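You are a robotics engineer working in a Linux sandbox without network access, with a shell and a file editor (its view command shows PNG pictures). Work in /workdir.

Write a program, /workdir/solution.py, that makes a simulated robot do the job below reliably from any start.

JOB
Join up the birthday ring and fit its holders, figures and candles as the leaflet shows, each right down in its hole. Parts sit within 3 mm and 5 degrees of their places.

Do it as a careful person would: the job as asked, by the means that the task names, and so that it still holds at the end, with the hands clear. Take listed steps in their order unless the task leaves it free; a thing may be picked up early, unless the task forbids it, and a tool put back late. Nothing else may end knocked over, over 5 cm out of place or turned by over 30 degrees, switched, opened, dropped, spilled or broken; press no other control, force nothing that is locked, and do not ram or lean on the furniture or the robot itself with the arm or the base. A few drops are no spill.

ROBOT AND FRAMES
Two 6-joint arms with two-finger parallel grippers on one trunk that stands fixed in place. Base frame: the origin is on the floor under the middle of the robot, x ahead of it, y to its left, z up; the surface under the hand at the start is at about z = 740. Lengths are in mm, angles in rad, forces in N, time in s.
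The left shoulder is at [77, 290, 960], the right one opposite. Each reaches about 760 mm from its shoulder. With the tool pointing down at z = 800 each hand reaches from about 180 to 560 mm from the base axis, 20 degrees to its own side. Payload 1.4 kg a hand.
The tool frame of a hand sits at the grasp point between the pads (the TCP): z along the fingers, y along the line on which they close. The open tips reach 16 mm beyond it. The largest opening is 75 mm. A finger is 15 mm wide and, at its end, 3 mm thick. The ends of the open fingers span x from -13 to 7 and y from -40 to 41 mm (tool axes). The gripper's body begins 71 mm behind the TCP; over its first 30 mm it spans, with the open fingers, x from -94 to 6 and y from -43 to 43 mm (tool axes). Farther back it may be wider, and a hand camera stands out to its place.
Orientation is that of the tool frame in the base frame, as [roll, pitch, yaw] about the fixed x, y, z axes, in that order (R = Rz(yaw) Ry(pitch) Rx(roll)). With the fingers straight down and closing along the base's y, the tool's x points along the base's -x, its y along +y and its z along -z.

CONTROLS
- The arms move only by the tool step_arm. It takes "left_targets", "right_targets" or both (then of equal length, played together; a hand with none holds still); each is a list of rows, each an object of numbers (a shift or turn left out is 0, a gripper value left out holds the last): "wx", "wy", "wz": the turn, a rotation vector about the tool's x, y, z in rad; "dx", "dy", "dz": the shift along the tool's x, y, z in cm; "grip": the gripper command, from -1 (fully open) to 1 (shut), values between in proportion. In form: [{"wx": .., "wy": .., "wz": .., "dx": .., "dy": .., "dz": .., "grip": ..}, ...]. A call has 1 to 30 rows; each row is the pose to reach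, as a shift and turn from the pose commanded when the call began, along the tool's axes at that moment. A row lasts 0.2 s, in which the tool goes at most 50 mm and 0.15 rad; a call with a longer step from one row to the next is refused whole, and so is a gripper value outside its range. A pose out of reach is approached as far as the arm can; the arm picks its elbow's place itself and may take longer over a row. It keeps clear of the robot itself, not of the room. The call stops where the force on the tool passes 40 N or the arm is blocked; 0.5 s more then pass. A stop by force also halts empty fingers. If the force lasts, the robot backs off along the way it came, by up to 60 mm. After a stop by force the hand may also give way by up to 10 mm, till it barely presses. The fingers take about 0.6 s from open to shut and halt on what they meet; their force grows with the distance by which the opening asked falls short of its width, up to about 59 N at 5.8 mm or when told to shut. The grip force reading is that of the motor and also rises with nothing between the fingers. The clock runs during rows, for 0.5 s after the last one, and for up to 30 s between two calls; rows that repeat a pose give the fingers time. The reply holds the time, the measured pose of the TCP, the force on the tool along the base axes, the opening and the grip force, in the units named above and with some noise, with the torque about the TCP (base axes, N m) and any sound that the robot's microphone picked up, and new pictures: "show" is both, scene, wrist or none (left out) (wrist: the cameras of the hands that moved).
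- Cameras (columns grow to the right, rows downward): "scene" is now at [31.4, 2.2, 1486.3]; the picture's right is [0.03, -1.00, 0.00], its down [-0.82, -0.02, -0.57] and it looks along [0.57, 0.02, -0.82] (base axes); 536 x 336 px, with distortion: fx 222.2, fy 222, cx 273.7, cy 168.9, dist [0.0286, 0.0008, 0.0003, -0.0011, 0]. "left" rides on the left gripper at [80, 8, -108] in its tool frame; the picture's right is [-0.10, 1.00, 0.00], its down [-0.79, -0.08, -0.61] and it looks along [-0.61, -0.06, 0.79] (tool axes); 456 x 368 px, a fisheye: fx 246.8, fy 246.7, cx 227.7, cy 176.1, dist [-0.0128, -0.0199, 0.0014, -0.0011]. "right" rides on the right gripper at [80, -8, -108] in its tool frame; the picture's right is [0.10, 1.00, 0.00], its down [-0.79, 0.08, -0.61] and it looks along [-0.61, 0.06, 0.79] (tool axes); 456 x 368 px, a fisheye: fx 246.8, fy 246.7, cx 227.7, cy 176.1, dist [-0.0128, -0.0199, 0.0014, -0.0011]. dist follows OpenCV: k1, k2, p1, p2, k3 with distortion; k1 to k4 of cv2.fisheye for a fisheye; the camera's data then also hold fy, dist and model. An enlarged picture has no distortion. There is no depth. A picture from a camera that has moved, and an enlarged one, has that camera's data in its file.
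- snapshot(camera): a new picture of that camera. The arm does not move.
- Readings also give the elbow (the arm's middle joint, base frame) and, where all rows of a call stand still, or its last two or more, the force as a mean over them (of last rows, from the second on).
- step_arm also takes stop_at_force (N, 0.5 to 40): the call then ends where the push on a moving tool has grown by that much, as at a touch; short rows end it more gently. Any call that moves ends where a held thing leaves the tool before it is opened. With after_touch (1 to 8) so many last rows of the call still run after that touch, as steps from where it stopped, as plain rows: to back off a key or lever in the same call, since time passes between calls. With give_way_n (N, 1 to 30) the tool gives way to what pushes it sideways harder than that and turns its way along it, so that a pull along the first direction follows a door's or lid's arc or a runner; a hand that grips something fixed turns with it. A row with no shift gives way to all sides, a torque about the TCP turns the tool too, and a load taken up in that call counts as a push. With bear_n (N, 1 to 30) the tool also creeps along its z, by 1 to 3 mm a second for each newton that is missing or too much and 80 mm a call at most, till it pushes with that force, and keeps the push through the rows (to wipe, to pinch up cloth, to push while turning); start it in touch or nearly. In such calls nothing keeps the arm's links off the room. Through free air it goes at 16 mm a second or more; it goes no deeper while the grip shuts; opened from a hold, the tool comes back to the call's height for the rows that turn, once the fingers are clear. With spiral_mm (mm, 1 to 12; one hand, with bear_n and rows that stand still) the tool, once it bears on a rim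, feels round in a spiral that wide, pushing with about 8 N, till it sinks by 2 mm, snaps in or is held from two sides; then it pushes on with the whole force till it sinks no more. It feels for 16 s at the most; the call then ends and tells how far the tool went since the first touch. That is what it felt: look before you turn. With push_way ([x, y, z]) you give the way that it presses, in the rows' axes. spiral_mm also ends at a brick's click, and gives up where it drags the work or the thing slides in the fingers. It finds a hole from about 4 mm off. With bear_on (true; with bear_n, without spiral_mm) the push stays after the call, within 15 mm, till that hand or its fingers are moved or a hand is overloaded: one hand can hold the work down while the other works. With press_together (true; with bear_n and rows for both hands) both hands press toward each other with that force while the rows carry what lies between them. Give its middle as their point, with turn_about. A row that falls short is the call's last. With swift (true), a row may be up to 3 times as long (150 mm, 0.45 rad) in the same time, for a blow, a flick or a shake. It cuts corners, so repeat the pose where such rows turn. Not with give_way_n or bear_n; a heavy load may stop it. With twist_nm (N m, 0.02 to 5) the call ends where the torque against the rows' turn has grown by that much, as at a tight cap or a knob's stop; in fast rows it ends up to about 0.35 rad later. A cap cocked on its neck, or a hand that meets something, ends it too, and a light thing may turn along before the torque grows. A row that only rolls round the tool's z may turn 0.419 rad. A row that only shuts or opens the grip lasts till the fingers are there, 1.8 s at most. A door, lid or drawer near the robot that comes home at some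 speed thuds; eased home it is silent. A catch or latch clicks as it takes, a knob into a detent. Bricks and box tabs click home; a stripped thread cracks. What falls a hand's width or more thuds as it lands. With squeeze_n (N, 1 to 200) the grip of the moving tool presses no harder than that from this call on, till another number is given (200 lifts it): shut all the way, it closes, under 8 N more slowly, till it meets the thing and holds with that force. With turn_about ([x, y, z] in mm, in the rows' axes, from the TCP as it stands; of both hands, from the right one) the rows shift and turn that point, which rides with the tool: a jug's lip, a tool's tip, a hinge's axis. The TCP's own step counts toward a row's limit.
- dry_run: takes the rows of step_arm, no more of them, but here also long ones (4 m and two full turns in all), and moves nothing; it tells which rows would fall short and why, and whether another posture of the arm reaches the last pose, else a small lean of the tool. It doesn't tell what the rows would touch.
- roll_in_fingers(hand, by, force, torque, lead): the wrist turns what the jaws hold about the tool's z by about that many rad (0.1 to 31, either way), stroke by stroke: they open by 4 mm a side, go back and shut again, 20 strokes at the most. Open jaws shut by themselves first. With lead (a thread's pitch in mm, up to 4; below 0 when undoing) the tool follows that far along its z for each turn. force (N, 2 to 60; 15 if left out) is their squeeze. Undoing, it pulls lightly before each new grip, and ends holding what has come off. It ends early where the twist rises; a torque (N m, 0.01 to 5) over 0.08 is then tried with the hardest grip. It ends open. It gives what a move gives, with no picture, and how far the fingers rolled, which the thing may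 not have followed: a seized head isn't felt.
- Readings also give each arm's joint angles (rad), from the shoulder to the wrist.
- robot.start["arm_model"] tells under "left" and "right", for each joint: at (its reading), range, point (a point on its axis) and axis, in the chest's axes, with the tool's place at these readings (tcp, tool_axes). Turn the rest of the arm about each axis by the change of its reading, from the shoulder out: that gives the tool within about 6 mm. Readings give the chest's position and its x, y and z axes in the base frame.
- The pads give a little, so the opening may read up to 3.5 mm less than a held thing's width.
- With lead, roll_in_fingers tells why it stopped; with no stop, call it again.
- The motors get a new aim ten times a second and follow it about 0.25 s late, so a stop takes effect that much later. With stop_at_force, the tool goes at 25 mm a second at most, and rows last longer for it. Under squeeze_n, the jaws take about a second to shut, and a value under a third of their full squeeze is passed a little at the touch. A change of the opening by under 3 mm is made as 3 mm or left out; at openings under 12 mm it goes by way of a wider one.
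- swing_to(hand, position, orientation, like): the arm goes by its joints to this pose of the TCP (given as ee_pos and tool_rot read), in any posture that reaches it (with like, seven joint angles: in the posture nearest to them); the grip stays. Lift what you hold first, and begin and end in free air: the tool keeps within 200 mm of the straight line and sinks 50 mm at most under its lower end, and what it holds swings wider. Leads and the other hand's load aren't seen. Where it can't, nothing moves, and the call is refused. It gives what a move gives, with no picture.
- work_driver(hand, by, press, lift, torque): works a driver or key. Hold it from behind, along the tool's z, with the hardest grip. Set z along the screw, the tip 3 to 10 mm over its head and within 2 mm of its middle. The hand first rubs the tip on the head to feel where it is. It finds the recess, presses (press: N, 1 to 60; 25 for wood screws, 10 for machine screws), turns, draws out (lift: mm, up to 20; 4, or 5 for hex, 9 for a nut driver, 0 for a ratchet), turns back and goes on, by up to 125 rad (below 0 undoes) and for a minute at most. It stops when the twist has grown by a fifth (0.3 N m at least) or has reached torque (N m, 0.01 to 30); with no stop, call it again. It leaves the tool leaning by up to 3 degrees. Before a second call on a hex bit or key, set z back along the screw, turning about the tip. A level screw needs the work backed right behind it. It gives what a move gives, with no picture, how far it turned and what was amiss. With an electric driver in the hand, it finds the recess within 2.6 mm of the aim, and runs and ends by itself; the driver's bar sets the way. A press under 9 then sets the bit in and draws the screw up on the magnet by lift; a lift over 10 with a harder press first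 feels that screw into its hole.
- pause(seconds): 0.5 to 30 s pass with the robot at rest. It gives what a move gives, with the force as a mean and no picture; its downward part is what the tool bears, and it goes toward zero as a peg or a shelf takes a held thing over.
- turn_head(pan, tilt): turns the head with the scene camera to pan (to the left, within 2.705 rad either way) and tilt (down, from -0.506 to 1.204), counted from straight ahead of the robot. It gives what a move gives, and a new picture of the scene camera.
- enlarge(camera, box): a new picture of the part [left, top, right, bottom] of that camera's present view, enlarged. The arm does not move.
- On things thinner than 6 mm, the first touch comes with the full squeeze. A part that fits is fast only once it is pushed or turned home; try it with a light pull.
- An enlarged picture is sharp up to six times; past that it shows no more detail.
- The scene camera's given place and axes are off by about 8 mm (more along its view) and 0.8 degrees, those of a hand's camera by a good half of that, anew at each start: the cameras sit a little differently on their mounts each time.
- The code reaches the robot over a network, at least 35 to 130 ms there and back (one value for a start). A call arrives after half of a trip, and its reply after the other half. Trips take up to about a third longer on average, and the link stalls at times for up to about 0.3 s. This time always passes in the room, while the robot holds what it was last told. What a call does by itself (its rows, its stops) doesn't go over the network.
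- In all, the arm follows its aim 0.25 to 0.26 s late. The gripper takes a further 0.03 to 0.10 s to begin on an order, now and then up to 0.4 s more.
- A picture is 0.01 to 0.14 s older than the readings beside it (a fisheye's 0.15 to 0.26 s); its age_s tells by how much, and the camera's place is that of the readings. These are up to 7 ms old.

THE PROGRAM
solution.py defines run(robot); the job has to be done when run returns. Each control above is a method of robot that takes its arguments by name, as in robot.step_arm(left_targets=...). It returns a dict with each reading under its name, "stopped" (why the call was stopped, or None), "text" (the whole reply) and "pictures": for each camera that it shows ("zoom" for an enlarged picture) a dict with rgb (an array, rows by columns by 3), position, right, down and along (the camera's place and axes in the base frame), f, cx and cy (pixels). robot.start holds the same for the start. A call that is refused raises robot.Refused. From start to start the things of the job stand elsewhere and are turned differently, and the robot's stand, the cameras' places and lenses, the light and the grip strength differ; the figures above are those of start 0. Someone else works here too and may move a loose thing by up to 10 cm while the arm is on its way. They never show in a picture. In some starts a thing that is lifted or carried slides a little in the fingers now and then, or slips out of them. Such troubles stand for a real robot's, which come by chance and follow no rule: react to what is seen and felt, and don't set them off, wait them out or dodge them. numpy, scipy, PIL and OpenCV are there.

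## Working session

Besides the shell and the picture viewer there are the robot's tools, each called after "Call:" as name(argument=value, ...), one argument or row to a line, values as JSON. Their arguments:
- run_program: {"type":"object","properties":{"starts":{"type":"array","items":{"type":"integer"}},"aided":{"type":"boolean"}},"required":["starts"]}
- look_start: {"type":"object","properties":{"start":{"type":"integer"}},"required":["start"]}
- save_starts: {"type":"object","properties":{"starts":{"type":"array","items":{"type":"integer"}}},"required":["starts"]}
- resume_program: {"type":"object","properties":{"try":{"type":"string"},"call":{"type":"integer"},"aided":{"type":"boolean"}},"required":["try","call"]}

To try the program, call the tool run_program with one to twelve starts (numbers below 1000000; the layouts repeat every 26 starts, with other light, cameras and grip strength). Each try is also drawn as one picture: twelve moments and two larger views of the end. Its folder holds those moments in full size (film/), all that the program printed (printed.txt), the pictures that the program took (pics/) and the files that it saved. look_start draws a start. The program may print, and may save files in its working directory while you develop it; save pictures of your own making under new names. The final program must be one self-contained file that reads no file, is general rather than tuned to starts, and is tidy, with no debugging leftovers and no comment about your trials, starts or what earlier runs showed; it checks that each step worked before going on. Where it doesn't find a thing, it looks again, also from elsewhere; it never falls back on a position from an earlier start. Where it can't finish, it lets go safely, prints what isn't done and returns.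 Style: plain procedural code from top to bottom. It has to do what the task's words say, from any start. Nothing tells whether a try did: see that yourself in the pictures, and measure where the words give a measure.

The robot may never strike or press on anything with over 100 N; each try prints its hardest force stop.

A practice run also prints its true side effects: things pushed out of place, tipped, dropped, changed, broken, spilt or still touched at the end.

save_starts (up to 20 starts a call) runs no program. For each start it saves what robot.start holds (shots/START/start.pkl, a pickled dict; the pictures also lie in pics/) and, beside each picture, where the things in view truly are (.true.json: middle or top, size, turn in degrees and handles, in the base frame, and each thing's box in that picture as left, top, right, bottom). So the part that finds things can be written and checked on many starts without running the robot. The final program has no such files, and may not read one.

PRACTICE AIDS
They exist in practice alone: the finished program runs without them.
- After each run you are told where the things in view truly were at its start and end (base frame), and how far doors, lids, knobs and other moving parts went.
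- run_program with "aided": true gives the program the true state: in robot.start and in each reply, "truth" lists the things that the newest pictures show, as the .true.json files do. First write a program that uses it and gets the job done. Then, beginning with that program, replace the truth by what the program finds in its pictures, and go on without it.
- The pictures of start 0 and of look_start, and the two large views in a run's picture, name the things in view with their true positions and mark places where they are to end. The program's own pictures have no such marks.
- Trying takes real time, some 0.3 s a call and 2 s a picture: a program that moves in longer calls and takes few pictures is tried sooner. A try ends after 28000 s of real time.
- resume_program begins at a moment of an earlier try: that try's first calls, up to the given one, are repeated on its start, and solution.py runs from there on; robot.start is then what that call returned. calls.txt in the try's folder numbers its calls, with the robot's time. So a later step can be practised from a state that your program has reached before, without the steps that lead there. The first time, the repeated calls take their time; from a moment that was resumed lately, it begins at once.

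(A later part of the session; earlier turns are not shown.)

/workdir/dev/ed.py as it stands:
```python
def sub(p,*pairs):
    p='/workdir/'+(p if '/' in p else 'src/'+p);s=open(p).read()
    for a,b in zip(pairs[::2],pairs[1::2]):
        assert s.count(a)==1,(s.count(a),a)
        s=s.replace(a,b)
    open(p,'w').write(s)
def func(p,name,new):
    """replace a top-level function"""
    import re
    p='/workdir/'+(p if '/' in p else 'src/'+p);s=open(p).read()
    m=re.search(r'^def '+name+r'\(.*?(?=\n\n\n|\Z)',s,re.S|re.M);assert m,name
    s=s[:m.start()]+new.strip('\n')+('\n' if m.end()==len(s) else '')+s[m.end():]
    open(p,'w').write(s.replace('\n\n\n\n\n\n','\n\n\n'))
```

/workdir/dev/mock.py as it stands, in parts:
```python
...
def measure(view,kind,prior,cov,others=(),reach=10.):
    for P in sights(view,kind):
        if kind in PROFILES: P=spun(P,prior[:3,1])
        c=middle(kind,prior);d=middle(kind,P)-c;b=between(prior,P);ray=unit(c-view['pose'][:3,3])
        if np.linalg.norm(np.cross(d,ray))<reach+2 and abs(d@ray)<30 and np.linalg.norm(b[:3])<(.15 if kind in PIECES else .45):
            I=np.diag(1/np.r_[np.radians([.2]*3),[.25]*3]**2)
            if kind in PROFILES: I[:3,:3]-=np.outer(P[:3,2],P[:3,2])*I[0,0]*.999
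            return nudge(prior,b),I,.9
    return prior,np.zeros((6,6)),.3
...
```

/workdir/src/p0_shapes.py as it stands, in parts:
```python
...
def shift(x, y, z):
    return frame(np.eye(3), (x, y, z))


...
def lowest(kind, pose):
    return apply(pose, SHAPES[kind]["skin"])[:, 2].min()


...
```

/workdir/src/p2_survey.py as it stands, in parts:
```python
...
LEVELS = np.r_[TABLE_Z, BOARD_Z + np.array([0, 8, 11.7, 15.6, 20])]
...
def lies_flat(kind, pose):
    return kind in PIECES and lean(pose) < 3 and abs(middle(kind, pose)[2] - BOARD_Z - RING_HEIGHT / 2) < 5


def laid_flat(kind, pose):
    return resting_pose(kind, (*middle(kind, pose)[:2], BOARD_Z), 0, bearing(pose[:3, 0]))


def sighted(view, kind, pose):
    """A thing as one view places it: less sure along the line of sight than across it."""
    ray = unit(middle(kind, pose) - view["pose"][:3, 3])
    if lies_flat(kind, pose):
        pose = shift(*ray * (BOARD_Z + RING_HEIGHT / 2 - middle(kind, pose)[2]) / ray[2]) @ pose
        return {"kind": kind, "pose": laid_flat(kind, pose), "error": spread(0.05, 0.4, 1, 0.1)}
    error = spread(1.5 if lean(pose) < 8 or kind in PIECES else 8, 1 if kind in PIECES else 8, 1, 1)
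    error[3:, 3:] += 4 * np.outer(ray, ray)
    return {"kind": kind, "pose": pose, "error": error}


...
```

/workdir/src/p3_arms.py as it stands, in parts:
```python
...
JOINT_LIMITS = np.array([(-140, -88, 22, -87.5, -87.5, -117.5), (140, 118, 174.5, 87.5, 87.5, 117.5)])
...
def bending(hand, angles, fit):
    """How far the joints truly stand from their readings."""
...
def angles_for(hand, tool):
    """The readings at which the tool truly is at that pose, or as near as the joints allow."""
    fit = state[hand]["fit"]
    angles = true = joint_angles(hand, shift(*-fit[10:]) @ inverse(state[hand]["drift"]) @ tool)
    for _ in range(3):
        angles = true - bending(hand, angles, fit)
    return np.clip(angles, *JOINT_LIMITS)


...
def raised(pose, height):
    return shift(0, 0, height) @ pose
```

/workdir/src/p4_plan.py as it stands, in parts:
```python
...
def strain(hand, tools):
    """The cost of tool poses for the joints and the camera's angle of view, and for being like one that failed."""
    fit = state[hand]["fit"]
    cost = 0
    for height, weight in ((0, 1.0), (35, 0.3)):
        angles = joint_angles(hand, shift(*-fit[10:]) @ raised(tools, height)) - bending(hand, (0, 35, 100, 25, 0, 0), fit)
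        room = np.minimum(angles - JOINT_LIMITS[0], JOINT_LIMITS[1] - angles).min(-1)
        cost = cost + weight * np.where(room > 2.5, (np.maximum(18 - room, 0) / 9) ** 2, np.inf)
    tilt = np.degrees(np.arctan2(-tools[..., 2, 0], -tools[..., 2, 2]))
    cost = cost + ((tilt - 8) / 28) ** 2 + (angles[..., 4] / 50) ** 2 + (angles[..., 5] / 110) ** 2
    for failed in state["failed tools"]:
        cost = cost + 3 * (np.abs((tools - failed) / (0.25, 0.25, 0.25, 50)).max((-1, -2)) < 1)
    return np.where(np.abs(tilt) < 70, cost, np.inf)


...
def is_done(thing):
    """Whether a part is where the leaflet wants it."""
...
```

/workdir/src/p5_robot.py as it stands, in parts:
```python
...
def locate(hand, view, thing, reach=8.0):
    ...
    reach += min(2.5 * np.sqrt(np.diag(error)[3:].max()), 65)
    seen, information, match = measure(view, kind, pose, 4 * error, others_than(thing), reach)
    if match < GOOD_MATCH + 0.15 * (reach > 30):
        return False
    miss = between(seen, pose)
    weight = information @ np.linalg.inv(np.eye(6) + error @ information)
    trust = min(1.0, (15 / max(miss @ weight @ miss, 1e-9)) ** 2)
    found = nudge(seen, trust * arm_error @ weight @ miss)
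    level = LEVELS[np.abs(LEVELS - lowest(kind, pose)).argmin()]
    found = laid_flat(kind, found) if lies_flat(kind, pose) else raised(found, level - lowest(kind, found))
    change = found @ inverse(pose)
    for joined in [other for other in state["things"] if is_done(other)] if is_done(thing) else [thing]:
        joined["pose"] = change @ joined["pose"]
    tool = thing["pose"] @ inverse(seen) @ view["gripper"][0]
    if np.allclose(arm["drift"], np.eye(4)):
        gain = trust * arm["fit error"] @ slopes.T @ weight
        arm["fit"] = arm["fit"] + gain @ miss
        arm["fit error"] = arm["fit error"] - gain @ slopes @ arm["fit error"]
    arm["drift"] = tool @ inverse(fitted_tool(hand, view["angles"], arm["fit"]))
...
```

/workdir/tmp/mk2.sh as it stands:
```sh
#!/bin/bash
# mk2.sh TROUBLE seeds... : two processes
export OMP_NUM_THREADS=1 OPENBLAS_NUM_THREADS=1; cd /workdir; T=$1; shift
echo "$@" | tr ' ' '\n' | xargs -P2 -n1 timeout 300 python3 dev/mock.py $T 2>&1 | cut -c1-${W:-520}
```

```bash
cd /workdir; grep -n "EVENT\|!!\|PICK\|PLACE\|placed\|SURVEY\|CAL" tmp/mock/2/trace.txt | cut -c1-200 | head -90
```

```text
1:   7.4 SURVEY 20 missing ['orange', 'pink', 'holder', 'toadstool', 'fir', 'pear', 'candle'] ora(508,610,748/0) pin(261,553,748/0) toa(475,-11,748/0) fir(501,-125,748/0) pea(476,64,748/0) can(551,-72
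30:  32.2 CAL left [ 0.2  -1.9  -0.42 -3.94  2.69  1.66  0.04  0.23  0.78  0.73  9.87 -2.31 -4.63]
31:  32.2 PICK #15 orange left [508. 610. 748.] tilt 29 cost 7.9 rest [real 1 cpu 2]
40:  54.2 PLACE #25 orange [338. 498. 748.] tilt 29 [real 1 cpu 2]
49:  78.4   placed; done: False off [279.57   0.  ] lean 0.0
50:  78.4 PICK #36 orange left [333. 498. 748.] tilt 0 cost 4.7  [real 2 cpu 2]
59:  96.2 PLACE #45 orange [425. 254. 748.] tilt 0 [real 2 cpu 2]
95: 135.0   placed; done: True off [0.68 0.  ] lean 0.0
96: 135.0 PICK #76 pink left [261. 553. 748.] tilt 5 cost 1.8  [real 2 cpu 3]
105: 159.2 PLACE #86 pink [424. 254. 748.] tilt 5 [real 2 cpu 3]
140: 190.4   placed; done: True off [1.07 0.  ] lean 0.0
141: 190.4 PICK #117 holder left [331.  64. 748.] tilt 5 cost 0.7  [real 4 cpu 4]
150: 209.0 PLACE #127 holder [493. 312. 756.] tilt 5 [real 4 cpu 4]
170: 231.0   placed; done: True off [ 0.3 -0.6] lean 0.4
171: 231.0 PICK #140 holder left [399.  64. 748.] tilt 4 cost 0.7  [real 5 cpu 6]
178: 245.6 PLACE #147 holder [440. 342. 756.] tilt 4 [real 5 cpu 6]
202: 270.0   placed; done: True off [0.57 0.18] lean 0.6
203: 270.0 PICK #162 holder left [348. -81. 748.] tilt 5 cost 0.7  [real 6 cpu 7]
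212: 288.8 PLACE #171 holder [492. 196. 757.] tilt 5 [real 7 cpu 7]
236: 314.2   placed; done: True off [ 1.25 -0.18] lean 0.8
237: 314.2 PICK #186 holder left [362.   2. 748.] tilt 4 cost 0.7  [real 7 cpu 8]
246: 331.6 PLACE #195 holder [340. 284. 756.] tilt 4 [real 8 cpu 8]
266: 352.8   placed; done: True off [ 0.92 -0.38] lean 1.0
267: 352.8 PICK #208 holder left [426. -62. 748.] tilt 10 cost 0.7  [real 8 cpu 9]
274: 368.6 PLACE #215 holder [441. 165. 757.] tilt 10 [real 8 cpu 9]
298: 393.2   placed; done: True off [0.76 0.15] lean 0.7
299: 393.2 PICK #230 holder left [422.  -8. 748.] tilt 4 cost 0.8  [real 9 cpu 10]
310: 414.2 PLACE #241 holder [340. 223. 756.] tilt 5 [real 9 cpu 10]
334: 437.8   placed; done: True off [0.57 0.27] lean 0.9
335: 437.8 PICK #256 toadstool left [475. -10. 748.] tilt 10 cost 0.0  [real 9 cpu 10]
344: 457.6 PLACE #266 toadstool [514. 255. 757.] tilt 9 [real 9 cpu 10]
376: 488.0   placed; done: True off [ 0.68 -0.44] lean 0.4
377: 488.0 PICK #285 fir left [ 502. -125.  748.] tilt 30 cost 1.5  [real 10 cpu 10]
386: 509.2 PLACE #295 fir [379. 332. 757.] tilt 29 [real 10 cpu 11]
414: 539.4   placed; done: True off [0.6  0.43] lean 1.0
415: 539.4 PICK #312 pear left [477.  64. 748.] tilt 10 cost 0.2  [real 10 cpu 11]
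424: 560.0 PLACE #322 pear [379. 176. 757.] tilt 10 [real 10 cpu 11]
452: 588.6   placed; done: True off [1.09 0.63] lean 0.8
453: 588.6 PICK #339 candle left [551.  89. 748.] tilt 15 cost 0.4  [real 11 cpu 12]
460: 604.4 PLACE #347 candle [492. 313. 768.] tilt 14 [real 11 cpu 12]
485: 627.2   placed; done: True off [ 0.76 -0.5 ] lean 1.0
486: 627.2 PICK #360 candle left [549.  49. 748.] tilt 18 cost 0.7  [real 12 cpu 12]
495: 645.8 PLACE #369 candle [439. 343. 769.] tilt 19 [real 12 cpu 13]
525: 672.4   placed; done: True off [0.39 0.04] lean 0.4
526: 672.4 PICK #384 candle left [550.   9. 748.] tilt 24 cost 0.9  [real 13 cpu 13]
533: 688.2 PLACE #391 candle [491. 198. 770.] tilt 24 [real 13 cpu 14]
568: 715.4   placed; done: True off [0.3  0.62] lean 0.2
569: 715.4 PICK #408 candle left [551. -31. 747.] tilt 31 cost 1.4  [real 14 cpu 14]
578: 733.2 PLACE #417 candle [339. 285. 769.] tilt 29 [real 14 cpu 15]
608: 759.8   placed; done: True off [ 0.44 -0.57] lean 0.2
609: 759.8 PICK #432 candle left [551. -71. 748.] tilt 35 cost 2.1  [real 15 cpu 15]
618: 778.4 PLACE #441 candle [439. 165. 770.] tilt 35 [real 15 cpu 16]
643: 800.6   placed; done: True off [ 0.29 -0.28] lean 0.2
687: 827.4 CAL right [ 0.34  2.4   0.1  -2.38 -2.4  -0.75 -0.01  0.21 -0.45  1.6   5.58  3.62 -0.36]
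688: 827.4 PICK #466 candle right [ 550. -112.  748.] tilt 29 cost 1.8  [real 16 cpu 17]
697: 848.2 PLACE #476 candle [340. 223. 769.] tilt 30 [real 17 cpu 17]
727: 874.6   placed; done: True off [0.3  0.26] lean 0.3
728: 881.8 PICK #494 blue left [424. 252. 757.] tilt 15 cost 3.0  [real 18 cpu 19]
737: 906.8 PLACE #505 blue [474. 325. 748.] tilt 15 [real 19 cpu 19]
745: 928.8   placed; done: True off [0. 0.] lean 0.0
746: 928.8 PICK #515 fir left [375. 330. 748.] tilt 10 cost 0.0 rest [real 19 cpu 19]
755: 949.6 PLACE #525 fir [333.  17. 748.] tilt 9 [real 19 cpu 20]
763: 972.2   placed; done: False off [314.66  -8.89] lean 0.2
764: 972.2 PICK #535 orange left [424. 253. 748.] tilt 15 cost 6.8 rest [real 20 cpu 21]
771: 990.2 PLACE #543 orange [408. 396. 748.] tilt 15 [real 20 cpu 21]
779:1011.8   placed; done: False off [140.27   0.  ] lean 0.0
780:1011.8 PICK #553 orange left [406. 395. 748.] tilt 5 cost 4.0  [real 21 cpu 21]
791:1031.0 PLACE #564 orange [472. 326. 748.] tilt 5 [real 21 cpu 22]
831:1067.0   placed; done: True off [0.5 0. ] lean 0.0
832:1067.0 PICK #597 toadstool left [513. 256. 756.] tilt 0 cost 0.6 rest [real 22 cpu 22]
841:1086.8 PLACE #607 toadstool [373.  57. 748.] tilt 0 [real 22 cpu 22]
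849:1109.4   placed; done: False off [359.68  -9.27] lean 0.1
850:1109.4 PICK #617 holder left [495. 199. 756.] tilt 5 cost 3.1 rest [real 23 cpu 23]
857:1127.8 !! Taking stock again: the fingers did not close well on the holder
858:1135.2 SURVEY 19 missing ['pink', 'holder', 'toadstool', 'fir', 'candle'] pin(424,255,748/0) toa(372,59,748/0) fir(329,19,747/0) can(493,312,769/0) can(439,343,769/0) can(339,285,769/0) hol(439,34
859:1135.2 PICK #630 holder left [494. 198. 756.] tilt 9 cost 0.2 rest [real 23 cpu 23]
868:1157.6 PLACE #639 holder [373. -23. 748.] tilt 9 [real 23 cpu 24]
876:1180.6   placed; done: False off [201.04  -8.16] lean 0.2
877:1180.6 PICK #649 pink left [424. 255. 748.] tilt 20 cost 6.6  [real 24 cpu 24]
886:1200.6 PLACE #659 pink [473. 325. 748.] tilt 20 [real 24 cpu 24]
916:1226.6   placed; done: True off [1.51 0.  ] lean 0.0
917:1226.6 PICK #686 holder left [370. -22. 748.] tilt 4 cost 0.7  [real 27 cpu 27]
924:1244.4 PLACE #694 holder [504. 410. 756.] tilt 5 [real 27 cpu 28]
952:1273.6   placed; done: True off [ 0.93 -0.68] lean 0.4
953:1273.6 PICK #711 holder left [340. 224. 756.] tilt 20 cost 3.3  [real 30 cpu 31]
962:1292.8 !! Taking stock again: the fingers did not close well on the holder
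963:1300.2 SURVEY 19 missing ['holder', 'toadstool', 'fir', 'pear', 'candle'] toa(371,59,748/0) fir(330,19,748/0) pea(381,176,758/0) can(439,166,769/0) can(493,312,769/0) can(440,342,769/0) can(340,28
964:1300.2 PICK #725 holder left [341. 224. 756.] tilt 10 cost 0.7  [real 31 cpu 32]
973:1322.6 PLACE #734 holder [563. 310. 756.] tilt 9 [real 32 cpu 32]
1001:1349.0   placed; done: True off [0.7  0.56] lean 0.7
```

```bash
cd /workdir; head -60 tmp/mock/14/trace.txt | cut -c1-200; echo; head -70 tmp/mock/0/trace.txt | cut -c1-200
```

```text
   7.4 SURVEY 20 missing ['orange', 'pink', 'holder', 'toadstool', 'fir', 'pear', 'candle'] ora(588,508,748/0) pin(275,466,748/0) toa(486,-111,748/0) fir(485,-228,760/96) pea(455,8,748/0) can(530,-128
  19.6   travel to [395. -26. 900.] err [-0.1  1.1 -3.1]
  19.6 mount left 0.90 [-0.06  0.95  0.04  3.81 -1.38 -5.53]
  19.6    #9 see toadstool f=328 found 0.30 d [0. 0. 0. 0. 0. 0.] sd [ 7.8  8.  16.8 53.5 53.  72.6]
  19.6    #9 see fir f=328 found 0.30 d [0. 0. 0. 0. 0. 0.] sd [17.6 17.6 16.8 56.7 51.9 85.1]
  19.6    #9 see pear f=328 found 0.30 d [0. 0. 0. 0. 0. 0.] sd [ 7.8  8.  16.8 50.9 52.2 57.2]
  25.4   travel to [318. 181. 900.] err [-1.3  0.1 -1.2]
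  25.4 mount left 0.90 [-0.04  0.79  0.13  3.46 -0.89 -5.73]
  25.4    #12 see pear f=328 found 0.30 d [0. 0. 0. 0. 0. 0.] sd [ 6.   9.  16.8 62.7 43.6 62.1]
  25.4    #12 see blue f=328 found 0.30 d [0. 0. 0. 0. 0. 0.] sd [ 5.2  8.5  5.1 59.3 41.8 43.7]
  32.6   travel to [350.  -6. 900.] err [-0.6 -0.7 -0.5]
  32.6 mount left 0.90 [ 0.01  0.93  0.06  3.25 -1.1  -5.29]
  32.6    #15 see toadstool f=328 found 0.30 d [0. 0. 0. 0. 0. 0.] sd [ 8.   7.6 16.8 51.8 55.1 72. ]
  32.6    #15 see fir f=328 found 0.30 d [0. 0. 0. 0. 0. 0.] sd [17.6 17.5 16.8 54.9 53.9 85. ]
  32.6    #15 see pear f=328 found 0.30 d [0. 0. 0. 0. 0. 0.] sd [ 8.   7.6 16.8 49.4 54.2 56.4]
  32.6 !! Taking stock again: the left hand's camera could not be calibrated
  42.2 SURVEY 20 missing ['orange', 'pink', 'holder', 'toadstool', 'fir', 'pear', 'candle'] ora(589,509,748/0) pin(275,467,748/0) toa(485,-112,748/0) fir(485,-227,760/97) pea(455,8,748/0) can(529,-128
  56.0   travel to [344.  18. 900.] err [-1.2  0.6 -3.2]
  56.0 mount left 0.90 [-0.    0.76  0.01  3.24 -0.63 -5.65]
  56.0    #23 see toadstool f=328 found 0.30 d [0. 0. 0. 0. 0. 0.] sd [ 7.3  8.2 16.7 56.8 53.3 76.3]
  56.0    #23 see fir f=328 found 0.30 d [0. 0. 0. 0. 0. 0.] sd [17.3 17.7 16.7 59.7 52.2 88.3]
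  56.0    #23 see pear f=328 found 0.30 d [0. 0. 0. 0. 0. 0.] sd [ 7.3  8.2 16.7 54.2 52.2 61.1]
  63.2   travel to [318. 181. 900.] err [-0.4  0.  -0.6]
  63.2 mount left 0.90 [-0.03  0.82  0.1   2.75 -1.59 -5.4 ]
  63.2    #26 see pear f=328 found 0.30 d [0. 0. 0. 0. 0. 0.] sd [ 6.   9.  16.8 62.7 43.6 62.2]
  63.2    #26 see blue f=328 found 0.30 d [0. 0. 0. 0. 0. 0.] sd [ 5.2  8.5  5.1 59.3 41.8 43.7]
  69.2   travel to [395. -26. 900.] err [ 0.5  0.5 -0.9]
  69.2 mount left 0.90 [-0.11  0.81  0.05  3.91 -0.65 -5.25]
  69.2    #29 see toadstool f=328 found 0.30 d [0. 0. 0. 0. 0. 0.] sd [ 7.8  8.  16.8 53.6 53.1 72.5]
  69.2    #29 see fir f=328 found 0.30 d [0. 0. 0. 0. 0. 0.] sd [17.6 17.6 16.8 56.7 51.9 85.1]
  69.2    #29 see pear f=328 found 0.30 d [0. 0. 0. 0. 0. 0.] sd [ 7.8  8.  16.8 51.  52.3 57.3]
  69.2 !! Taking stock again: the left hand's camera could not be calibrated
  77.2 SURVEY 20 missing ['orange', 'pink', 'holder', 'toadstool', 'fir', 'pear', 'candle'] ora(589,510,748/0) pin(274,466,748/0) toa(486,-110,748/0) fir(485,-227,759/96) pea(455,8,748/0) can(529,-128
  89.4   travel to [382. -13. 900.] err [-0.2  1.4 -3.1]
  89.4 mount left 0.90 [-0.09  0.79  0.02  3.01 -1.85 -5.76]
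  89.4    #35 see toadstool f=328 found 0.30 d [0. 0. 0. 0. 0. 0.] sd [ 7.8  7.9 16.8 54.8 54.3 76.9]
  89.4    #35 see fir f=328 found 0.30 d [0. 0. 0. 0. 0. 0.] sd [17.5 17.6 16.8 58.5 53.2 89.8]
  89.4    #35 see pear f=328 found 0.30 d [0. 0. 0. 0. 0. 0.] sd [ 7.8  7.9 16.8 51.7 53.3 61. ]
  95.6   travel to [318. 181. 900.] err [-0.6  0.7 -0.9]
  95.6 mount left 0.90 [-0.12  0.77 -0.1   2.59 -1.75 -5.59]
  95.6    #38 see pear f=328 found 0.30 d [0. 0. 0. 0. 0. 0.] sd [ 6.   9.  16.8 62.7 43.5 62.1]
  95.6    #38 see blue f=328 found 0.30 d [0. 0. 0. 0. 0. 0.] sd [ 5.2  8.5  5.1 59.3 41.7 43.7]
 102.8   travel to [344.  19. 900.] err [-1.   0.2 -2.1]
 102.8 mount left 0.90 [-0.07  0.79  0.08  2.69 -0.65 -5.57]
 102.8    #41 see toadstool f=328 found 0.30 d [0. 0. 0. 0. 0. 0.] sd [ 7.3  8.2 16.7 56.9 53.4 76.4]
 102.8    #41 see fir f=328 found 0.30 d [0. 0. 0. 0. 0. 0.] sd [17.3 17.7 16.7 59.9 52.4 88.4]
 102.8    #41 see pear f=328 found 0.30 d [0. 0. 0. 0. 0. 0.] sd [ 7.3  8.2 16.7 54.3 52.2 61.1]
 102.8 !! Taking stock again: the left hand's camera could not be calibrated
 112.4 SURVEY 20 missing ['orange', 'pink', 'holder', 'toadstool', 'fir', 'pear', 'candle'] ora(589,509,748/0) pin(275,466,748/0) toa(485,-111,748/0) fir(486,-228,760/96) pea(455,9,748/0) can(530,-127
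 126.2   travel to [350.  -6. 900.] err [-1.3  1.2 -2.5]
 126.2 mount left 0.90 [-0.12  0.75  0.05  2.89 -1.93 -5.92]
 126.2    #49 see toadstool f=328 found 0.30 d [0. 0. 0. 0. 0. 0.] sd [ 8.   7.6 16.8 51.7 55.  71.9]
 126.2    #49 see fir f=328 found 0.30 d [0. 0. 0. 0. 0. 0.] sd [17.6 17.5 16.8 54.9 53.8 85.1]
 126.2    #49 see pear f=328 found 0.30 d [0. 0. 0. 0. 0. 0.] sd [ 8.   7.6 16.8 49.3 54.  56.3]
 133.4   travel to [318. 181. 900.] err [-0.8 -0.4 -1. ]
 133.4 mount left 0.90 [-0.15  0.73  0.04  2.76 -1.46 -6.22]
 133.4    #52 see pear f=328 found 0.30 d [0. 0. 0. 0. 0. 0.] sd [ 6.   9.  16.8 62.6 43.5 62.1]
 133.4    #52 see blue f=328 found 0.30 d [0. 0. 0. 0. 0. 0.] sd [ 5.2  8.5  5.1 59.3 41.8 43.7]
 139.6   travel to [383. -14. 900.] err [ 0.2  0.1 -1.1]
 139.6 mount left 0.90 [-0.07  0.77  0.17  2.87 -1.61 -5.7 ]

   7.4 SURVEY 20 missing ['orange', 'pink', 'holder', 'toadstool', 'fir', 'pear', 'candle'] ora(611,523,748/0) pin(439,583,748/0) toa(489,-63,748/1) fir(513,-217,761/99) pea(461,15,748/0) can(535,-80,
  19.4   travel to [406.   7. 900.] err [-1.2  0.2 -2.7]
  19.4 mount left 0.90 [ 0.47  0.04  0.08  0.15 -2.07  1.57]
  19.4    #9 see toadstool f=328 found 0.90 d [ -1.2  -0.6  -0.   11.4 -13.3  29. ] sd [0.2 0.3 5.9 0.2 0.2 0.2]
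  19.4    #9 see fir f=328 found 0.90 d [-0.1 -0.   0.3  2.3 -3.1  0.9] sd [1.2 5.7 1.  0.2 0.2 0.2]
  19.4    #9 see pear f=328 found 0.90 d [-0.4 -0.8 -0.   1.  -0.1 -1. ] sd [0.2 0.2 5.9 0.2 0.2 0.2]
  19.4    #9 see holder f=328 found 0.90 d [ 0.4 -1.   0.   0.  -1.   0.8] sd [0.2 0.2 5.9 0.2 0.2 0.2]
  19.4    #9 see holder f=328 found 0.90 d [-0.5  0.4  0.   0.9 -0.5  0.8] sd [0.2 0.2 5.9 0.2 0.2 0.2]
  19.4    #9 see holder f=328 found 0.90 d [-0.2  0.7 -0.  -1.1  0.3 -0. ] sd [0.2 0.2 5.9 0.2 0.2 0.2]
  19.4    #9 see holder f=328 found 0.90 d [ 0.7  0.8 -0.  -0.3 -0.5  0.4] sd [0.2 0.2 5.9 0.2 0.2 0.2]
  19.4    #9 see candle f=328 found 0.90 d [ 0.7  0.1 -0.   0.2  1.3 -0.8] sd [0.2 0.2 5.9 0.2 0.2 0.2]
  19.4    #9 see candle f=328 found 0.90 d [ 0.7  0.8 -0.  -0.6  0.3 -1. ] sd [0.2 0.2 5.9 0.2 0.2 0.2]
  19.4    #9 see candle f=328 found 0.90 d [ 0.4 -0.2  0.   0.7  0.1 -0.7] sd [0.2 0.2 5.9 0.2 0.2 0.2]
  25.2   travel to [323. 186. 900.] err [-0.5 -0.4 -1.1]
  25.2 mount left 0.90 [ 0.54 -0.11  0.08  0.09 -1.54  1.42]
  25.2    #12 see pear f=328 found 0.90 d [-0.5  0.9  0.   0.9  1.8  3.5] sd [0.2 0.2 5.9 0.2 0.2 0.2]
  25.2    #12 see blue f=328 found 0.90 d [-0.1 -0.2 -0.5  1.2  3.2 -0.1] sd [0.2 0.2 0.2 0.2 0.2 0.2]
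  25.2    #12 see candle f=328 found 0.90 d [ 0.1  0.9 -0.  -2.8  1.3  0.7] sd [0.2 0.2 5.9 0.2 0.2 0.2]
  32.2   travel to [348.  41. 900.] err [ 0.9  0.7 -0.1]
  32.2 mount left 0.90 [ 0.4   0.02 -0.02  0.02 -1.43  1.61]
  32.2    #15 see toadstool f=328 found 0.90 d [ 0.1 -1.3  0.   0.4  0.7 -0.2] sd [0.2 0.2 5.9 0.2 0.2 0.2]
  32.2    #15 see fir f=328 found 0.90 d [ 0.1  0.1 -0.8  1.7  0.1  0. ] sd [1.3 5.6 1.1 0.2 0.2 0.2]
  32.2    #15 see pear f=328 found 0.90 d [-0.4 -0.4  0.   1.3 -0.5 -0.7] sd [0.2 0.2 5.9 0.2 0.2 0.2]
  32.2    #15 see holder f=328 found 0.90 d [-0.2  0.2 -0.   0.2  1.2 -1.2] sd [0.2 0.2 5.9 0.2 0.2 0.2]
  32.2    #15 see holder f=328 found 0.90 d [-0.6 -1.6 -0.   0.1  0.5  0.1] sd [0.2 0.2 5.9 0.2 0.2 0.2]
  32.2    #15 see holder f=328 found 0.90 d [ 0.6 -0.4  0.   1.1  0.8 -0.3] sd [0.2 0.2 5.9 0.2 0.2 0.2]
  32.2    #15 see holder f=328 found 0.90 d [-0.3  0.5  0.   0.5  0.9 -0.1] sd [0.2 0.2 5.9 0.2 0.2 0.2]
  32.2    #15 see holder f=328 found 0.90 d [-0.1 -0.5 -0.   0.4  0.2  0.2] sd [0.2 0.2 5.9 0.2 0.2 0.2]
  32.2    #15 see holder f=328 found 0.90 d [ 0.5  0.2 -0.   0.9  0.1 -0.2] sd [0.2 0.2 5.9 0.2 0.2 0.2]
  32.2    #15 see candle f=328 found 0.90 d [-1.3 -0.5 -0.   1.1 -0.2 -0.8] sd [0.2 0.2 5.9 0.2 0.2 0.2]
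  32.2    #15 see candle f=328 found 0.90 d [ 0.9  0.1 -0.  -0.   1.6 -0.4] sd [0.2 0.2 5.9 0.2 0.2 0.2]
  32.2 CAL left [ 0.19  0.36  1.37 -0.4  -0.48  0.62  0.14  0.27  0.43  0.23 -3.23  1.36 -3.17]
  32.2 PICK #15 orange left [611. 523. 748.] tilt 15 cost 2.1  [real 0 cpu 2]
  43.2   travel to [528. 557. 796.] err [ 1.  -0.8  0.4]
  43.2    #19 see orange f=421 found 0.90 d [-0.2 -0.3  0.1 -2.8  3.4  1.1] sd [0.2 0.2 0.2 0.2 0.2 0.2]
  46.4   ease [ -4.2   4.2 -26.2] err [-0.9 -0.1 -0.4] F 0
  46.4    #21 see orange f=384 found 0.90 d [ 0.6 -0.4 -0.2  0.4 -0.3 -0.1] sd [0.2 0.2 0.2 0.2 0.2 0.2]
  49.2   ease [ 1.3 -0.1  0.1] err [-0.7  0.5 -0.2] F 0
  49.2    #23 see orange f=385 found 0.90 d [-0.6  0.4  0.3 -0.6 -0.2  0. ] sd [0.2 0.2 0.2 0.2 0.2 0.2]
  54.6   ease [ 0.2 -0.8 24.4] err [-0.9  1.6 -1. ] F 0
  54.6   picked 46.55
  54.6 PLACE #25 orange [409. 205. 748.] tilt 15 [real 1 cpu 2]
  60.4   travel to [362. 283. 805.] err [-2.3 -0.3 -1.1]
  60.4    #29 see blue f=412 found 0.90 d [ 0.   0.2  0.3 -2.8  0.   1. ] sd [0.2 0.2 0.2 0.2 0.2 0.2]
  60.4    #29 see orange f=391 found 0.90 d [ 0.3 -0.5 -0.2 -1.1  1.3 -0.6] sd [0.2 0.2 0.2 0.2 0.2 0.2]
  60.4   offset beside 1.49 above 33.72 [-0.5 -0.3 33.7 -1.3  0.7 32.3] tilt 0.6 chord 4.70
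  63.4   ease [  0.7  -0.3 -10.2] err [ 1.3 -0.2  1.1] F 0
  63.4    #32 see blue f=409 found 0.90 d [-0.1  0.3 -0.1  0.3 -0.5  0.8] sd [0.2 0.2 0.2 0.2 0.2 0.2]
  63.4    #32 see orange f=390 found 0.90 d [-0.   0.7  0.1  0.8  0.1 -0.4] sd [0.2 0.2 0.2 0.2 0.2 0.2]
  63.4   offset beside 1.93 above 23.49 [ 1.5  0.5 23.2  1.9 -0.1 23.5] tilt 0.2 chord -0.01
  66.2   ease [-1.6 -0.1 -0.4] err [ 1.3 -0.9  1. ] F 0
  66.2    #35 see blue f=415 found 0.90 d [ 0.1  0.  -0.2  0.5  0.6 -0.3] sd [0.2 0.2 0.2 0.2 0.2 0.2]
  66.2    #35 see orange f=391 found 0.90 d [-0.1  0.1  0.4  0.1 -0.4  0.2] sd [0.2 0.2 0.2 0.2 0.2 0.2]
  66.2   offset beside 2.87 above 24.66 [ 0.1 -1.7 24.7  0.9 -2.7 24.5] tilt 0.3 chord -0.02
  69.0   ease [-0.1  2.3 -1.3] err [-0.2 -0.3  0.3] F 0
  69.0    #38 see blue f=414 found 0.90 d [ 0.  -0.7  0.3  0.2 -0.3 -1. ] sd [0.2 0.2 0.2 0.2 0.2 0.2]
  69.0    #38 see orange f=391 found 0.90 d [ 0.9 -0.1  0.1  0.   0.5 -1.1] sd [0.2 0.2 0.2 0.2 0.2 0.2]
  69.0   offset beside 0.63 above 24.00 [ 0.2  0.2 23.9 -0.   0.6 24. ] tilt 1.0 chord 2.26
  72.4   ease [ -0.4  -0.3 -10.7] err [-0.4  0.8 -0.5] F 0
  72.4    #41 see blue f=412 found 0.90 d [-0.2 -0.1 -0.5 -0.3  1.1  0. ] sd [0.2 0.2 0.2 0.2 0.2 0.2]
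  72.4    #41 see orange f=391 found 0.90 d [-0.3 -0.6  0.  -0.   0.   1. ] sd [0.2 0.2 0.2 0.2 0.2 0.2]
  72.4   offset beside 1.32 above 14.51 [-0.9  0.3 14.5  0.2 -1.3 13.9] tilt 0.4 chord -0.18
  76.2   ease [  0.9   0.7 -15.5] err [-1.1  0.3  3.1] F 0
  76.2    #44 see blue f=412 found 0.90 d [ 0.4  0.7  0.2  0.1 -1.   0.7] sd [0.2 0.2 0.2 0.2 0.2 0.2]
  76.2    #44 see orange f=390 found 0.90 d [-0.2  0.4  0.3  0.5 -0.1  0.3] sd [0.2 0.2 0.2 0.2 0.2 0.2]
  76.2   offset beside 1.79 above 0.81 [-1.   1.5  0.3 -0.6  1.   0.8] tilt 0.6 chord 0.90
  79.0   ease [ 1.  -1.3 -1.6] err [-0.  -0.5  1.7] F 0
  79.0    #47 see blue f=413 found 0.90 d [-0.2 -0.1  0.3 -0.4 -0.3 -0.2] sd [0.2 0.2 0.2 0.2 0.2 0.2]
  79.0    #47 see orange f=390 found 0.90 d [-0.2  0.1 -0.6 -0.7 -0.3 -0.4] sd [0.2 0.2 0.2 0.2 0.2 0.2]
  79.0   offset beside 1.65 above 0.66 [ 1.  -1.3 -0.  -0.6  0.8  0.7] tilt 0.3 chord 0.85
```

```bash
cd /workdir; sed -n 644,745p tmp/mock/2/trace.txt | cut -c1-170
```

```text
 816.0   travel to [319. 150. 900.] err [-1.3 -0.6 -3.7]
 816.0 mount right 0.90 [ 0.04 -0.35  0.12  3.94  5.77 -1.08]
 816.0    #460 see toadstool f=328 found 0.90 d [ -2.2  -1.7  -0.    3.7 -24.5  18.9] sd [0.3 0.3 5.9 0.2 0.2 0.2]
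 816.0    #460 see fir f=328 found 0.90 d [-0.7 -1.7  0.   1.3 -0.4  0.8] sd [0.2 0.2 5.9 0.2 0.2 0.2]
 816.0    #460 see pear f=328 found 0.90 d [ 2.   2.   0.  -2.4  1.9 -3.4] sd [0.2 0.2 5.9 0.2 0.2 0.2]
 816.0    #460 see blue f=328 found 0.90 d [-1.  -0.1  0.   2.2 -1.8 -1.5] sd [0.2 0.2 0.2 0.2 0.2 0.2]
 816.0    #460 see orange f=328 found 0.90 d [-0.6 -0.7 -0.9 -0.5 -0.2  0.6] sd [0.2 0.2 0.2 0.2 0.2 0.2]
 816.0    #460 see pink f=328 found 0.90 d [-0.6  0.6 -0.5  0.4  0.1  0.5] sd [0.2 0.2 0.2 0.2 0.2 0.2]
 816.0    #460 see holder f=328 found 0.90 d [-1.8  0.3 -0.  -0.1 -0.9  0.4] sd [0.2 0.2 5.9 0.2 0.2 0.2]
 816.0    #460 see holder f=328 found 0.90 d [ 1.  -2.   0.1  0.4  1.7 -0.4] sd [0.3 0.2 5.9 0.2 0.2 0.2]
 816.0    #460 see holder f=328 found 0.90 d [-0.4  1.5  0.  -1.  -1.2  2.9] sd [0.2 0.2 5.9 0.2 0.2 0.2]
 816.0    #460 see holder f=328 found 0.90 d [-0.2 -1.3  0.   0.2 -0.8 -1.8] sd [0.2 0.2 5.9 0.2 0.2 0.2]
 816.0    #460 see holder f=328 found 0.90 d [ 0.6  0.7 -0.   1.8 -0.1 -7.8] sd [0.2 0.2 5.9 0.2 0.2 0.2]
 816.0    #460 see holder f=328 found 0.90 d [-0.2 -0.  -0.  -1.5  0.8 -5.5] sd [0.2 0.2 5.9 0.2 0.2 0.2]
 816.0    #460 see candle f=328 found 0.90 d [ 0.6  0.4 -0.  -1.1  1.6 -7.2] sd [0.2 0.2 5.9 0.2 0.2 0.2]
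 816.0    #460 see candle f=328 found 0.90 d [ 0.2  1.2  0.  -2.1  0.2  2. ] sd [0.2 0.2 5.9 0.2 0.2 0.2]
 816.0    #460 see candle f=328 found 0.90 d [ 0.  -0.1  0.  -1.  -0.   2.2] sd [0.2 0.2 5.9 0.2 0.2 0.2]
 821.0   travel to [330. 192. 900.] err [ 0.2 -1.2 -2.3]
 821.0 mount right 0.90 [ 0.08 -0.37  0.09  4.32  5.69 -1.61]
 821.0    #463 see toadstool f=328 found 0.90 d [-0.5  1.2  0.  -0.7 -3.   2.3] sd [0.2 0.2 5.9 0.2 0.2 0.2]
 821.0    #463 see fir f=328 found 0.90 d [-0.6 -0.7  0.  -1.3 -2.8  1.7] sd [0.2 0.2 5.9 0.2 0.2 0.2]
 821.0    #463 see pear f=328 found 0.90 d [-0.6  0.5 -0.  -1.7 -2.3  2.8] sd [0.2 0.2 5.9 0.2 0.2 0.2]
 821.0    #463 see blue f=328 found 0.90 d [ 0.8  1.5  0.5  1.6 -2.5 -5. ] sd [0.2 0.2 0.2 0.2 0.2 0.2]
 821.0    #463 see orange f=328 found 0.90 d [ 1.2  0.2 -0.1  1.2 -0.4 -3.8] sd [0.2 0.2 0.2 0.2 0.2 0.2]
 821.0    #463 see pink f=328 found 0.90 d [ 0.7  1.6  0.6  0.8 -0.6 -4. ] sd [0.2 0.2 0.2 0.2 0.2 0.2]
 821.0    #463 see holder f=328 found 0.90 d [-0.9  1.1 -0.  -1.7 -0.9  3.5] sd [0.2 0.2 5.9 0.2 0.2 0.2]
 821.0    #463 see holder f=328 found 0.90 d [-0.  -0.8  0.   0.8 -0.8  2.2] sd [0.2 0.2 5.9 0.2 0.2 0.2]
 821.0    #463 see holder f=328 found 0.90 d [-0.8 -0.2 -0.  -0.2 -1.5  5.5] sd [0.2 0.2 5.9 0.2 0.2 0.2]
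 821.0    #463 see holder f=328 found 0.90 d [ 1.7 -0.7  0.   0.3 -1.4  5.5] sd [0.2 0.2 5.9 0.2 0.2 0.2]
 821.0    #463 see holder f=328 found 0.90 d [-0.9 -0.7 -0.  -0.5 -1.8  2.2] sd [0.2 0.2 5.9 0.2 0.2 0.2]
 821.0    #463 see holder f=328 found 0.90 d [-0.6  1.1  0.  -1.8 -0.7  1.3] sd [0.2 0.2 5.9 0.2 0.2 0.2]
 821.0    #463 see candle f=328 found 0.90 d [ 1.2  0.2 -0.  -0.1  0.5  3.8] sd [0.2 0.2 5.9 0.2 0.2 0.2]
 821.0    #463 see candle f=328 found 0.90 d [-0.6  0.6  0.  -2.  -0.5  1. ] sd [0.2 0.2 5.9 0.2 0.2 0.2]
 821.0    #463 see candle f=328 found 0.90 d [-0.4  0.2 -0.   0.6 -0.4  2.7] sd [0.2 0.2 5.9 0.2 0.2 0.2]
 827.4   travel to [279. 134. 900.] err [-0.7  0.3 -0.9]
 827.4 mount right 0.90 [ 0.05 -0.37  0.14  4.89  5.06 -0.86]
 827.4    #466 see fir f=328 found 0.90 d [ 0.7 -1.3  0.   2.  -0.9  6.8] sd [0.2 0.2 5.9 0.2 0.2 0.2]
 827.4    #466 see pear f=328 found 0.90 d [ 0.6 -0.2  0.   1.5 -2.3 -1.3] sd [0.2 0.2 5.9 0.2 0.2 0.2]
 827.4    #466 see orange f=328 found 0.90 d [-0.9 -0.7  0.1 -0.8 -1.  -1.2] sd [0.2 0.2 0.2 0.2 0.2 0.2]
 827.4    #466 see pink f=328 found 0.90 d [ 0.6 -0.1 -0.5 -0.9  1.1 -0.9] sd [0.2 0.2 0.2 0.2 0.2 0.2]
 827.4    #466 see holder f=328 found 0.90 d [-1.2  0.8 -0.   0.1 -0.3  0.4] sd [0.2 0.2 5.9 0.2 0.2 0.2]
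 827.4    #466 see holder f=328 found 0.90 d [ 0.6  0.3 -0.   0.5 -0.2  6.4] sd [0.2 0.2 5.9 0.2 0.2 0.2]
 827.4    #466 see holder f=328 found 0.90 d [ 0.6 -0.8  0.  -0.1 -0.6  5.6] sd [0.2 0.2 5.9 0.2 0.2 0.2]
 827.4 CAL right [ 0.34  2.4   0.1  -2.38 -2.4  -0.75 -0.01  0.21 -0.45  1.6   5.58  3.62 -0.36]
 827.4 PICK #466 candle right [ 550. -112.  748.] tilt 29 cost 1.8  [real 16 cpu 17]
 836.2   travel to [ 551. -111.  859.] err [-0.1 -0.3 -0.5]
 836.2    #470 see candle f=728 found 0.90 d [-0.7 -0.5 -0.  -4.2 -2.6 -0.5] sd [0.2 0.2 5.9 0.2 0.2 0.2]
 840.0   ease [ -4.7  -1.5 -49.3] err [ 0.5 -0.3  1.2] F 0
 840.0    #472 see candle f=710 found 0.90 d [-0.2  0.4 -0.  -0.4  0.5  0.2] sd [0.2 0.2 5.9 0.2 0.2 0.2]
 842.8   ease [-0.4  1.  -1. ] err [0.6 0.3 0.7] F 0
 842.8    #474 see candle f=705 found 0.90 d [ 0.3 -0.4  0.   0.2 -0.   0.4] sd [0.2 0.2 5.9 0.2 0.2 0.2]
 848.2   ease [-0.8 -0.6 23.7] err [-0.3 -0.8 -0.8] F 0
 848.2   picked 10.8
 848.2 PLACE #476 candle [340. 223. 769.] tilt 30 [real 17 cpu 17]
 856.2   travel to [340. 224. 859.] err [ 1.4 -0.5  0.5]
 856.2    #479 see pink f=444 found 0.90 d [ 0.5 -0.7 -0.1  3.9  2.8  3.8] sd [0.2 0.2 0.2 0.2 0.2 0.2]
 856.2    #479 see holder f=444 found 0.90 d [-0.3  0.2 -0.   0.8 -0.3 -0.7] sd [0.2 0.2 1.  0.2 0.2 0.2]
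 856.2    #479 see candle f=444 found 0.90 d [ 0.1 -0.3 -0.   0.4  0.3 -0.9] sd [0.2 0.2 3.4 0.2 0.2 0.2]
 856.2   offset beside 1.10 above 26.10 [-1.   0.1 26.1] tilt 1.3 
 859.2   ease [  1.3   1.5 -11.1] err [-1.3  0.4 -1.9] F 0
 859.2    #481 see pink f=491 found 0.90 d [-0.3  0.2 -0.1 -0.3  1.  -0.4] sd [0.2 0.2 0.2 0.2 0.2 0.2]
 859.2    #481 see holder f=491 found 0.90 d [ 0.3 -0.2  0.   0.6  0.1  0.5] sd [0.2 0.2 1.  0.2 0.2 0.2]
 859.2    #481 see candle f=491 found 0.90 d [-0.2 -0.4  0.  -0.5 -0.4  0.7] sd [0.2 0.2 3.4 0.2 0.2 0.2]
 859.2   offset beside 2.55 above 13.15 [-2.4 -0.8 13.2] tilt 0.3 
 862.0   ease [2.6 0.7 1.8] err [-0.8  0.4 -0.8] F 0
 862.0    #483 see pink f=485 found 0.90 d [-0.1 -0.1  0.1  1.   0.   0.1] sd [0.2 0.2 0.2 0.2 0.2 0.2]
 862.0    #483 see holder f=485 found 0.90 d [ 0.   0.3 -0.  -1.1  0.2  0.1] sd [0.2 0.2 1.  0.2 0.2 0.2]
 862.0    #483 see candle f=485 found 0.90 d [ 0.4  0.6 -0.   0.   0.4 -0.5] sd [0.2 0.2 3.4 0.2 0.2 0.2]
 862.0   offset beside 0.65 above 13.59 [-0.3  0.6 13.6] tilt 0.6 
 865.2   ease [-0.1 -0.1 -7.6] err [ 0.2  0.1 -0.8] F 0
 865.2    #485 see pink f=515 found 0.90 d [-0.2  0.5  0.  -1.7 -0.3 -0.4] sd [0.2 0.2 0.2 0.2 0.2 0.2]
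 865.2    #485 see holder f=515 found 0.90 d [ 0.1 -0.4  0.   1.3 -0.  -0.5] sd [0.2 0.2 1.  0.2 0.2 0.2]
 865.2    #485 see candle f=515 found 0.90 d [-0.3  0.1 -0.  -0.2 -0.3  0.2] sd [0.2 0.2 3.4 0.2 0.2 0.2]
 865.2   offset beside 0.10 above 5.53 [-0.1 -0.   5.5] tilt 0.2 
 868.4   ease [ 0.2 -0.2 -7. ] err [-0.6  0.2  1.6] F 0
 868.4    #487 see pink f=536 found 0.90 d [-0.  -0.4  0.2  0.2  0.7  0.1] sd [0.2 0.2 0.2 0.2 0.2 0.2]
 868.4    #487 see holder f=536 found 0.90 d [ 0.2  0.2 -0.  -0.1 -0.3  0.8] sd [0.2 0.2 1.  0.2 0.2 0.2]
 868.4    #487 see candle f=536 found 0.90 d [-0.4 -0.   0.   0.4  0.1  0.4] sd [0.2 0.2 3.4 0.2 0.2 0.2]
 868.4   offset beside 0.28 above 0.16 [-0.3  0.1  0.2] tilt 0.8 
 874.6   ease [-0.5 -0.2 48.9] err [-14.9 -26.7 -51.9] F 0
 874.6    #491 see pink f=659 found 0.90 d [ 0.   0.6  0.1 -0.4  0.7  0.3] sd [0.2 0.2 0.2 0.2 0.2 0.2]
 874.6    #491 see holder f=659 found 0.90 d [-0.  -1.1  0.  -0.2  0.  -1.1] sd [0.2 0.2 1.  0.2 0.2 0.2]
 874.6    #491 see candle f=659 found 0.90 d [ 1.  -0.5  0.   0.1 -0.  -1. ] sd [0.2 0.2 2.7 0.2 0.2 0.2]
 874.6   placed; done: True off [0.3  0.26] lean 0.3
 881.8 PICK #494 blue left [424. 252. 757.] tilt 15 cost 3.0  [real 18 cpu 19]
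 895.2   travel to [514. 256. 806.] err [-1.7  1.  -2.4]
 895.2    #499 see blue f=416 found 0.90 d [ 0.5 -0.2 -1.2  0.3  2.2 -9.3] sd [0.2 0.2 0.2 0.2 0.2 0.2]
 898.6   ease [  2.   -1.  -33.7] err [-1.5 -0.1 -1.5] F 0
 898.6    #501 see blue f=382 found 0.90 d [ 0.2  0.2 -0.3  0.2  0.5  0.3] sd [0.2 0.2 0.2 0.2 0.2 0.2]
 901.4   ease [1.8 0.  1.5] err [-0.5 -0.5 -0.3] F 0
 901.4    #503 see blue f=385 found 0.90 d [ 0.1  0.1  0.3 -0.5 -0.5 -0.2] sd [0.2 0.2 0.2 0.2 0.2 0.2]
 906.8   ease [ 0.1  0.5 24. ] err [-0.5 -0.6 -0.4] F 0
 906.8   picked 46.8
 906.8 PLACE #505 blue [474. 325. 748.] tilt 15 [real 19 cpu 19]
 913.8   travel to [551. 371. 786.] err [ 0.3  0.3 -0.6]
 913.8    #508 see blue f=385 found 0.90 d [-0.1 -0.2  0.1  0.5  0.1  0. ] sd [0.2 0.2 0.2 0.2 0.2 0.2]
 917.0   ease [ -0.7  -0.5 -10.5] err [0.3 0.3 0.5] F 0
 920.0   ease [ 0.   0.  -6.2] err [-0.4 -0.4  0.5] F 0
 922.8   ease [ 0.4  0.4 -3.5] err [0.4 0.5 3.5] F 0
 928.8   ease [ 1.6  0.4 26.8] err [-1.1 -0.  -2.8] F 0
 928.8    #515 see blue f=426 found 0.90 d [-0.1  0.5 -0.2 -2.3 -0.2  0.2] sd [0.2 0.2 0.2 0.2 0.2 0.2]
 928.8   placed; done: True off [0. 0.] lean 0.0
```

```bash
cd /workdir; cat > tmp/e.py <<'E'
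exec(open('/workdir/dev/ed.py').read())
sub('p3_arms.py','''        angles = true - bending(hand, angles, fit)
    return np.clip(angles, *JOINT_LIMITS)''','''        angles = true - bending(hand, angles, fit)
    overstretch = max(JOINT_LIMITS[0, 2] - angles[2], 0)
    return np.clip(angles + overstretch * np.array([0, -0.5, 1, -0.5, 0, 0]), *JOINT_LIMITS)''')
sub('p4_plan.py','''    for height, weight in ((0, 1.0), (35, 0.3)):''','''    for height, weight in ((45, 0.3), (0, 1.0)):''',
'''        room = np.minimum(angles - JOINT_LIMITS[0], JOINT_LIMITS[1] - angles).min(-1)
''','''        room = np.minimum(angles - JOINT_LIMITS[0], JOINT_LIMITS[1] - angles).min(-1)
        room = np.minimum(room, (angles[..., 2] - 29) / 2)
''')
sub('p5_robot.py','''    level = LEVELS[np.abs(LEVELS - lowest(kind, pose)).argmin()]
    found = laid_flat(kind, found) if lies_flat(kind, pose) else raised(found, level - lowest(kind, found))
    change''','''    if lies_flat(kind, pose):
        found = laid_flat(kind, found)
    elif is_done(thing):
        found = shift(*(found - pose)[:2, 3], 0) @ pose
    else:
        found = raised(found, LEVELS[np.abs(LEVELS - lowest(kind, pose)).argmin()] - lowest(kind, found))
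    change''')
sub('dev/mock.py',"abs(d@ray)<30","abs(d@ray)<15+.8*np.sqrt(ray@cov[3:,3:]@ray)")
E
python3 tmp/e.py; W=330 tmp/mk2.sh 0 0 1 2 4 7 9 14 18 19 20 21 24 25
```

```text
1 OK 18s | The ring is complete. / t 833.200000000044 calls 466 | {'HIT gripper': 1}
0 OK 22s | The ring is complete. / t 989.4000000000717 calls 560 | {}
2 OK 21s | The ring is complete. / t 902.4000000000558 calls 502 | {}
4 OK 19s | The ring is complete. / t 880.0000000000518 calls 504 | {}
7 OK 20s | The ring is complete. / t 861.2000000000488 calls 508 | {}
9 OK 21s | The ring is complete. / t 872.20000000005 calls 484 | {}
14 FAIL 1 8s | the left hand's camera could not be calibrated / the left hand's camera could not be calibrated / the left hand's camera could not be calibrated / the left hand's camera could not be calibrated / the left hand's camera could not be calibrated / the left hand's camera could not be calibrated / the left hand's camer
18 OK 19s | The ring is complete. / t 893.200000000055 calls 514 | {}
19 OK 20s | The ring is complete. / t 921.4000000000593 calls 527 | {'HIT gripper': 1}
20 OK 21s | The ring is complete. / t 847.4000000000465 calls 478 | {}
21 OK 20s | The ring is complete. / t 875.4000000000506 calls 501 | {}
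24 OK 24s | The ring is complete. / t 822.6000000000419 calls 479 | {'HIT gripper': 1}
25 OK 21s | The ring is complete. / t 865.2000000000492 calls 498 | {}
```

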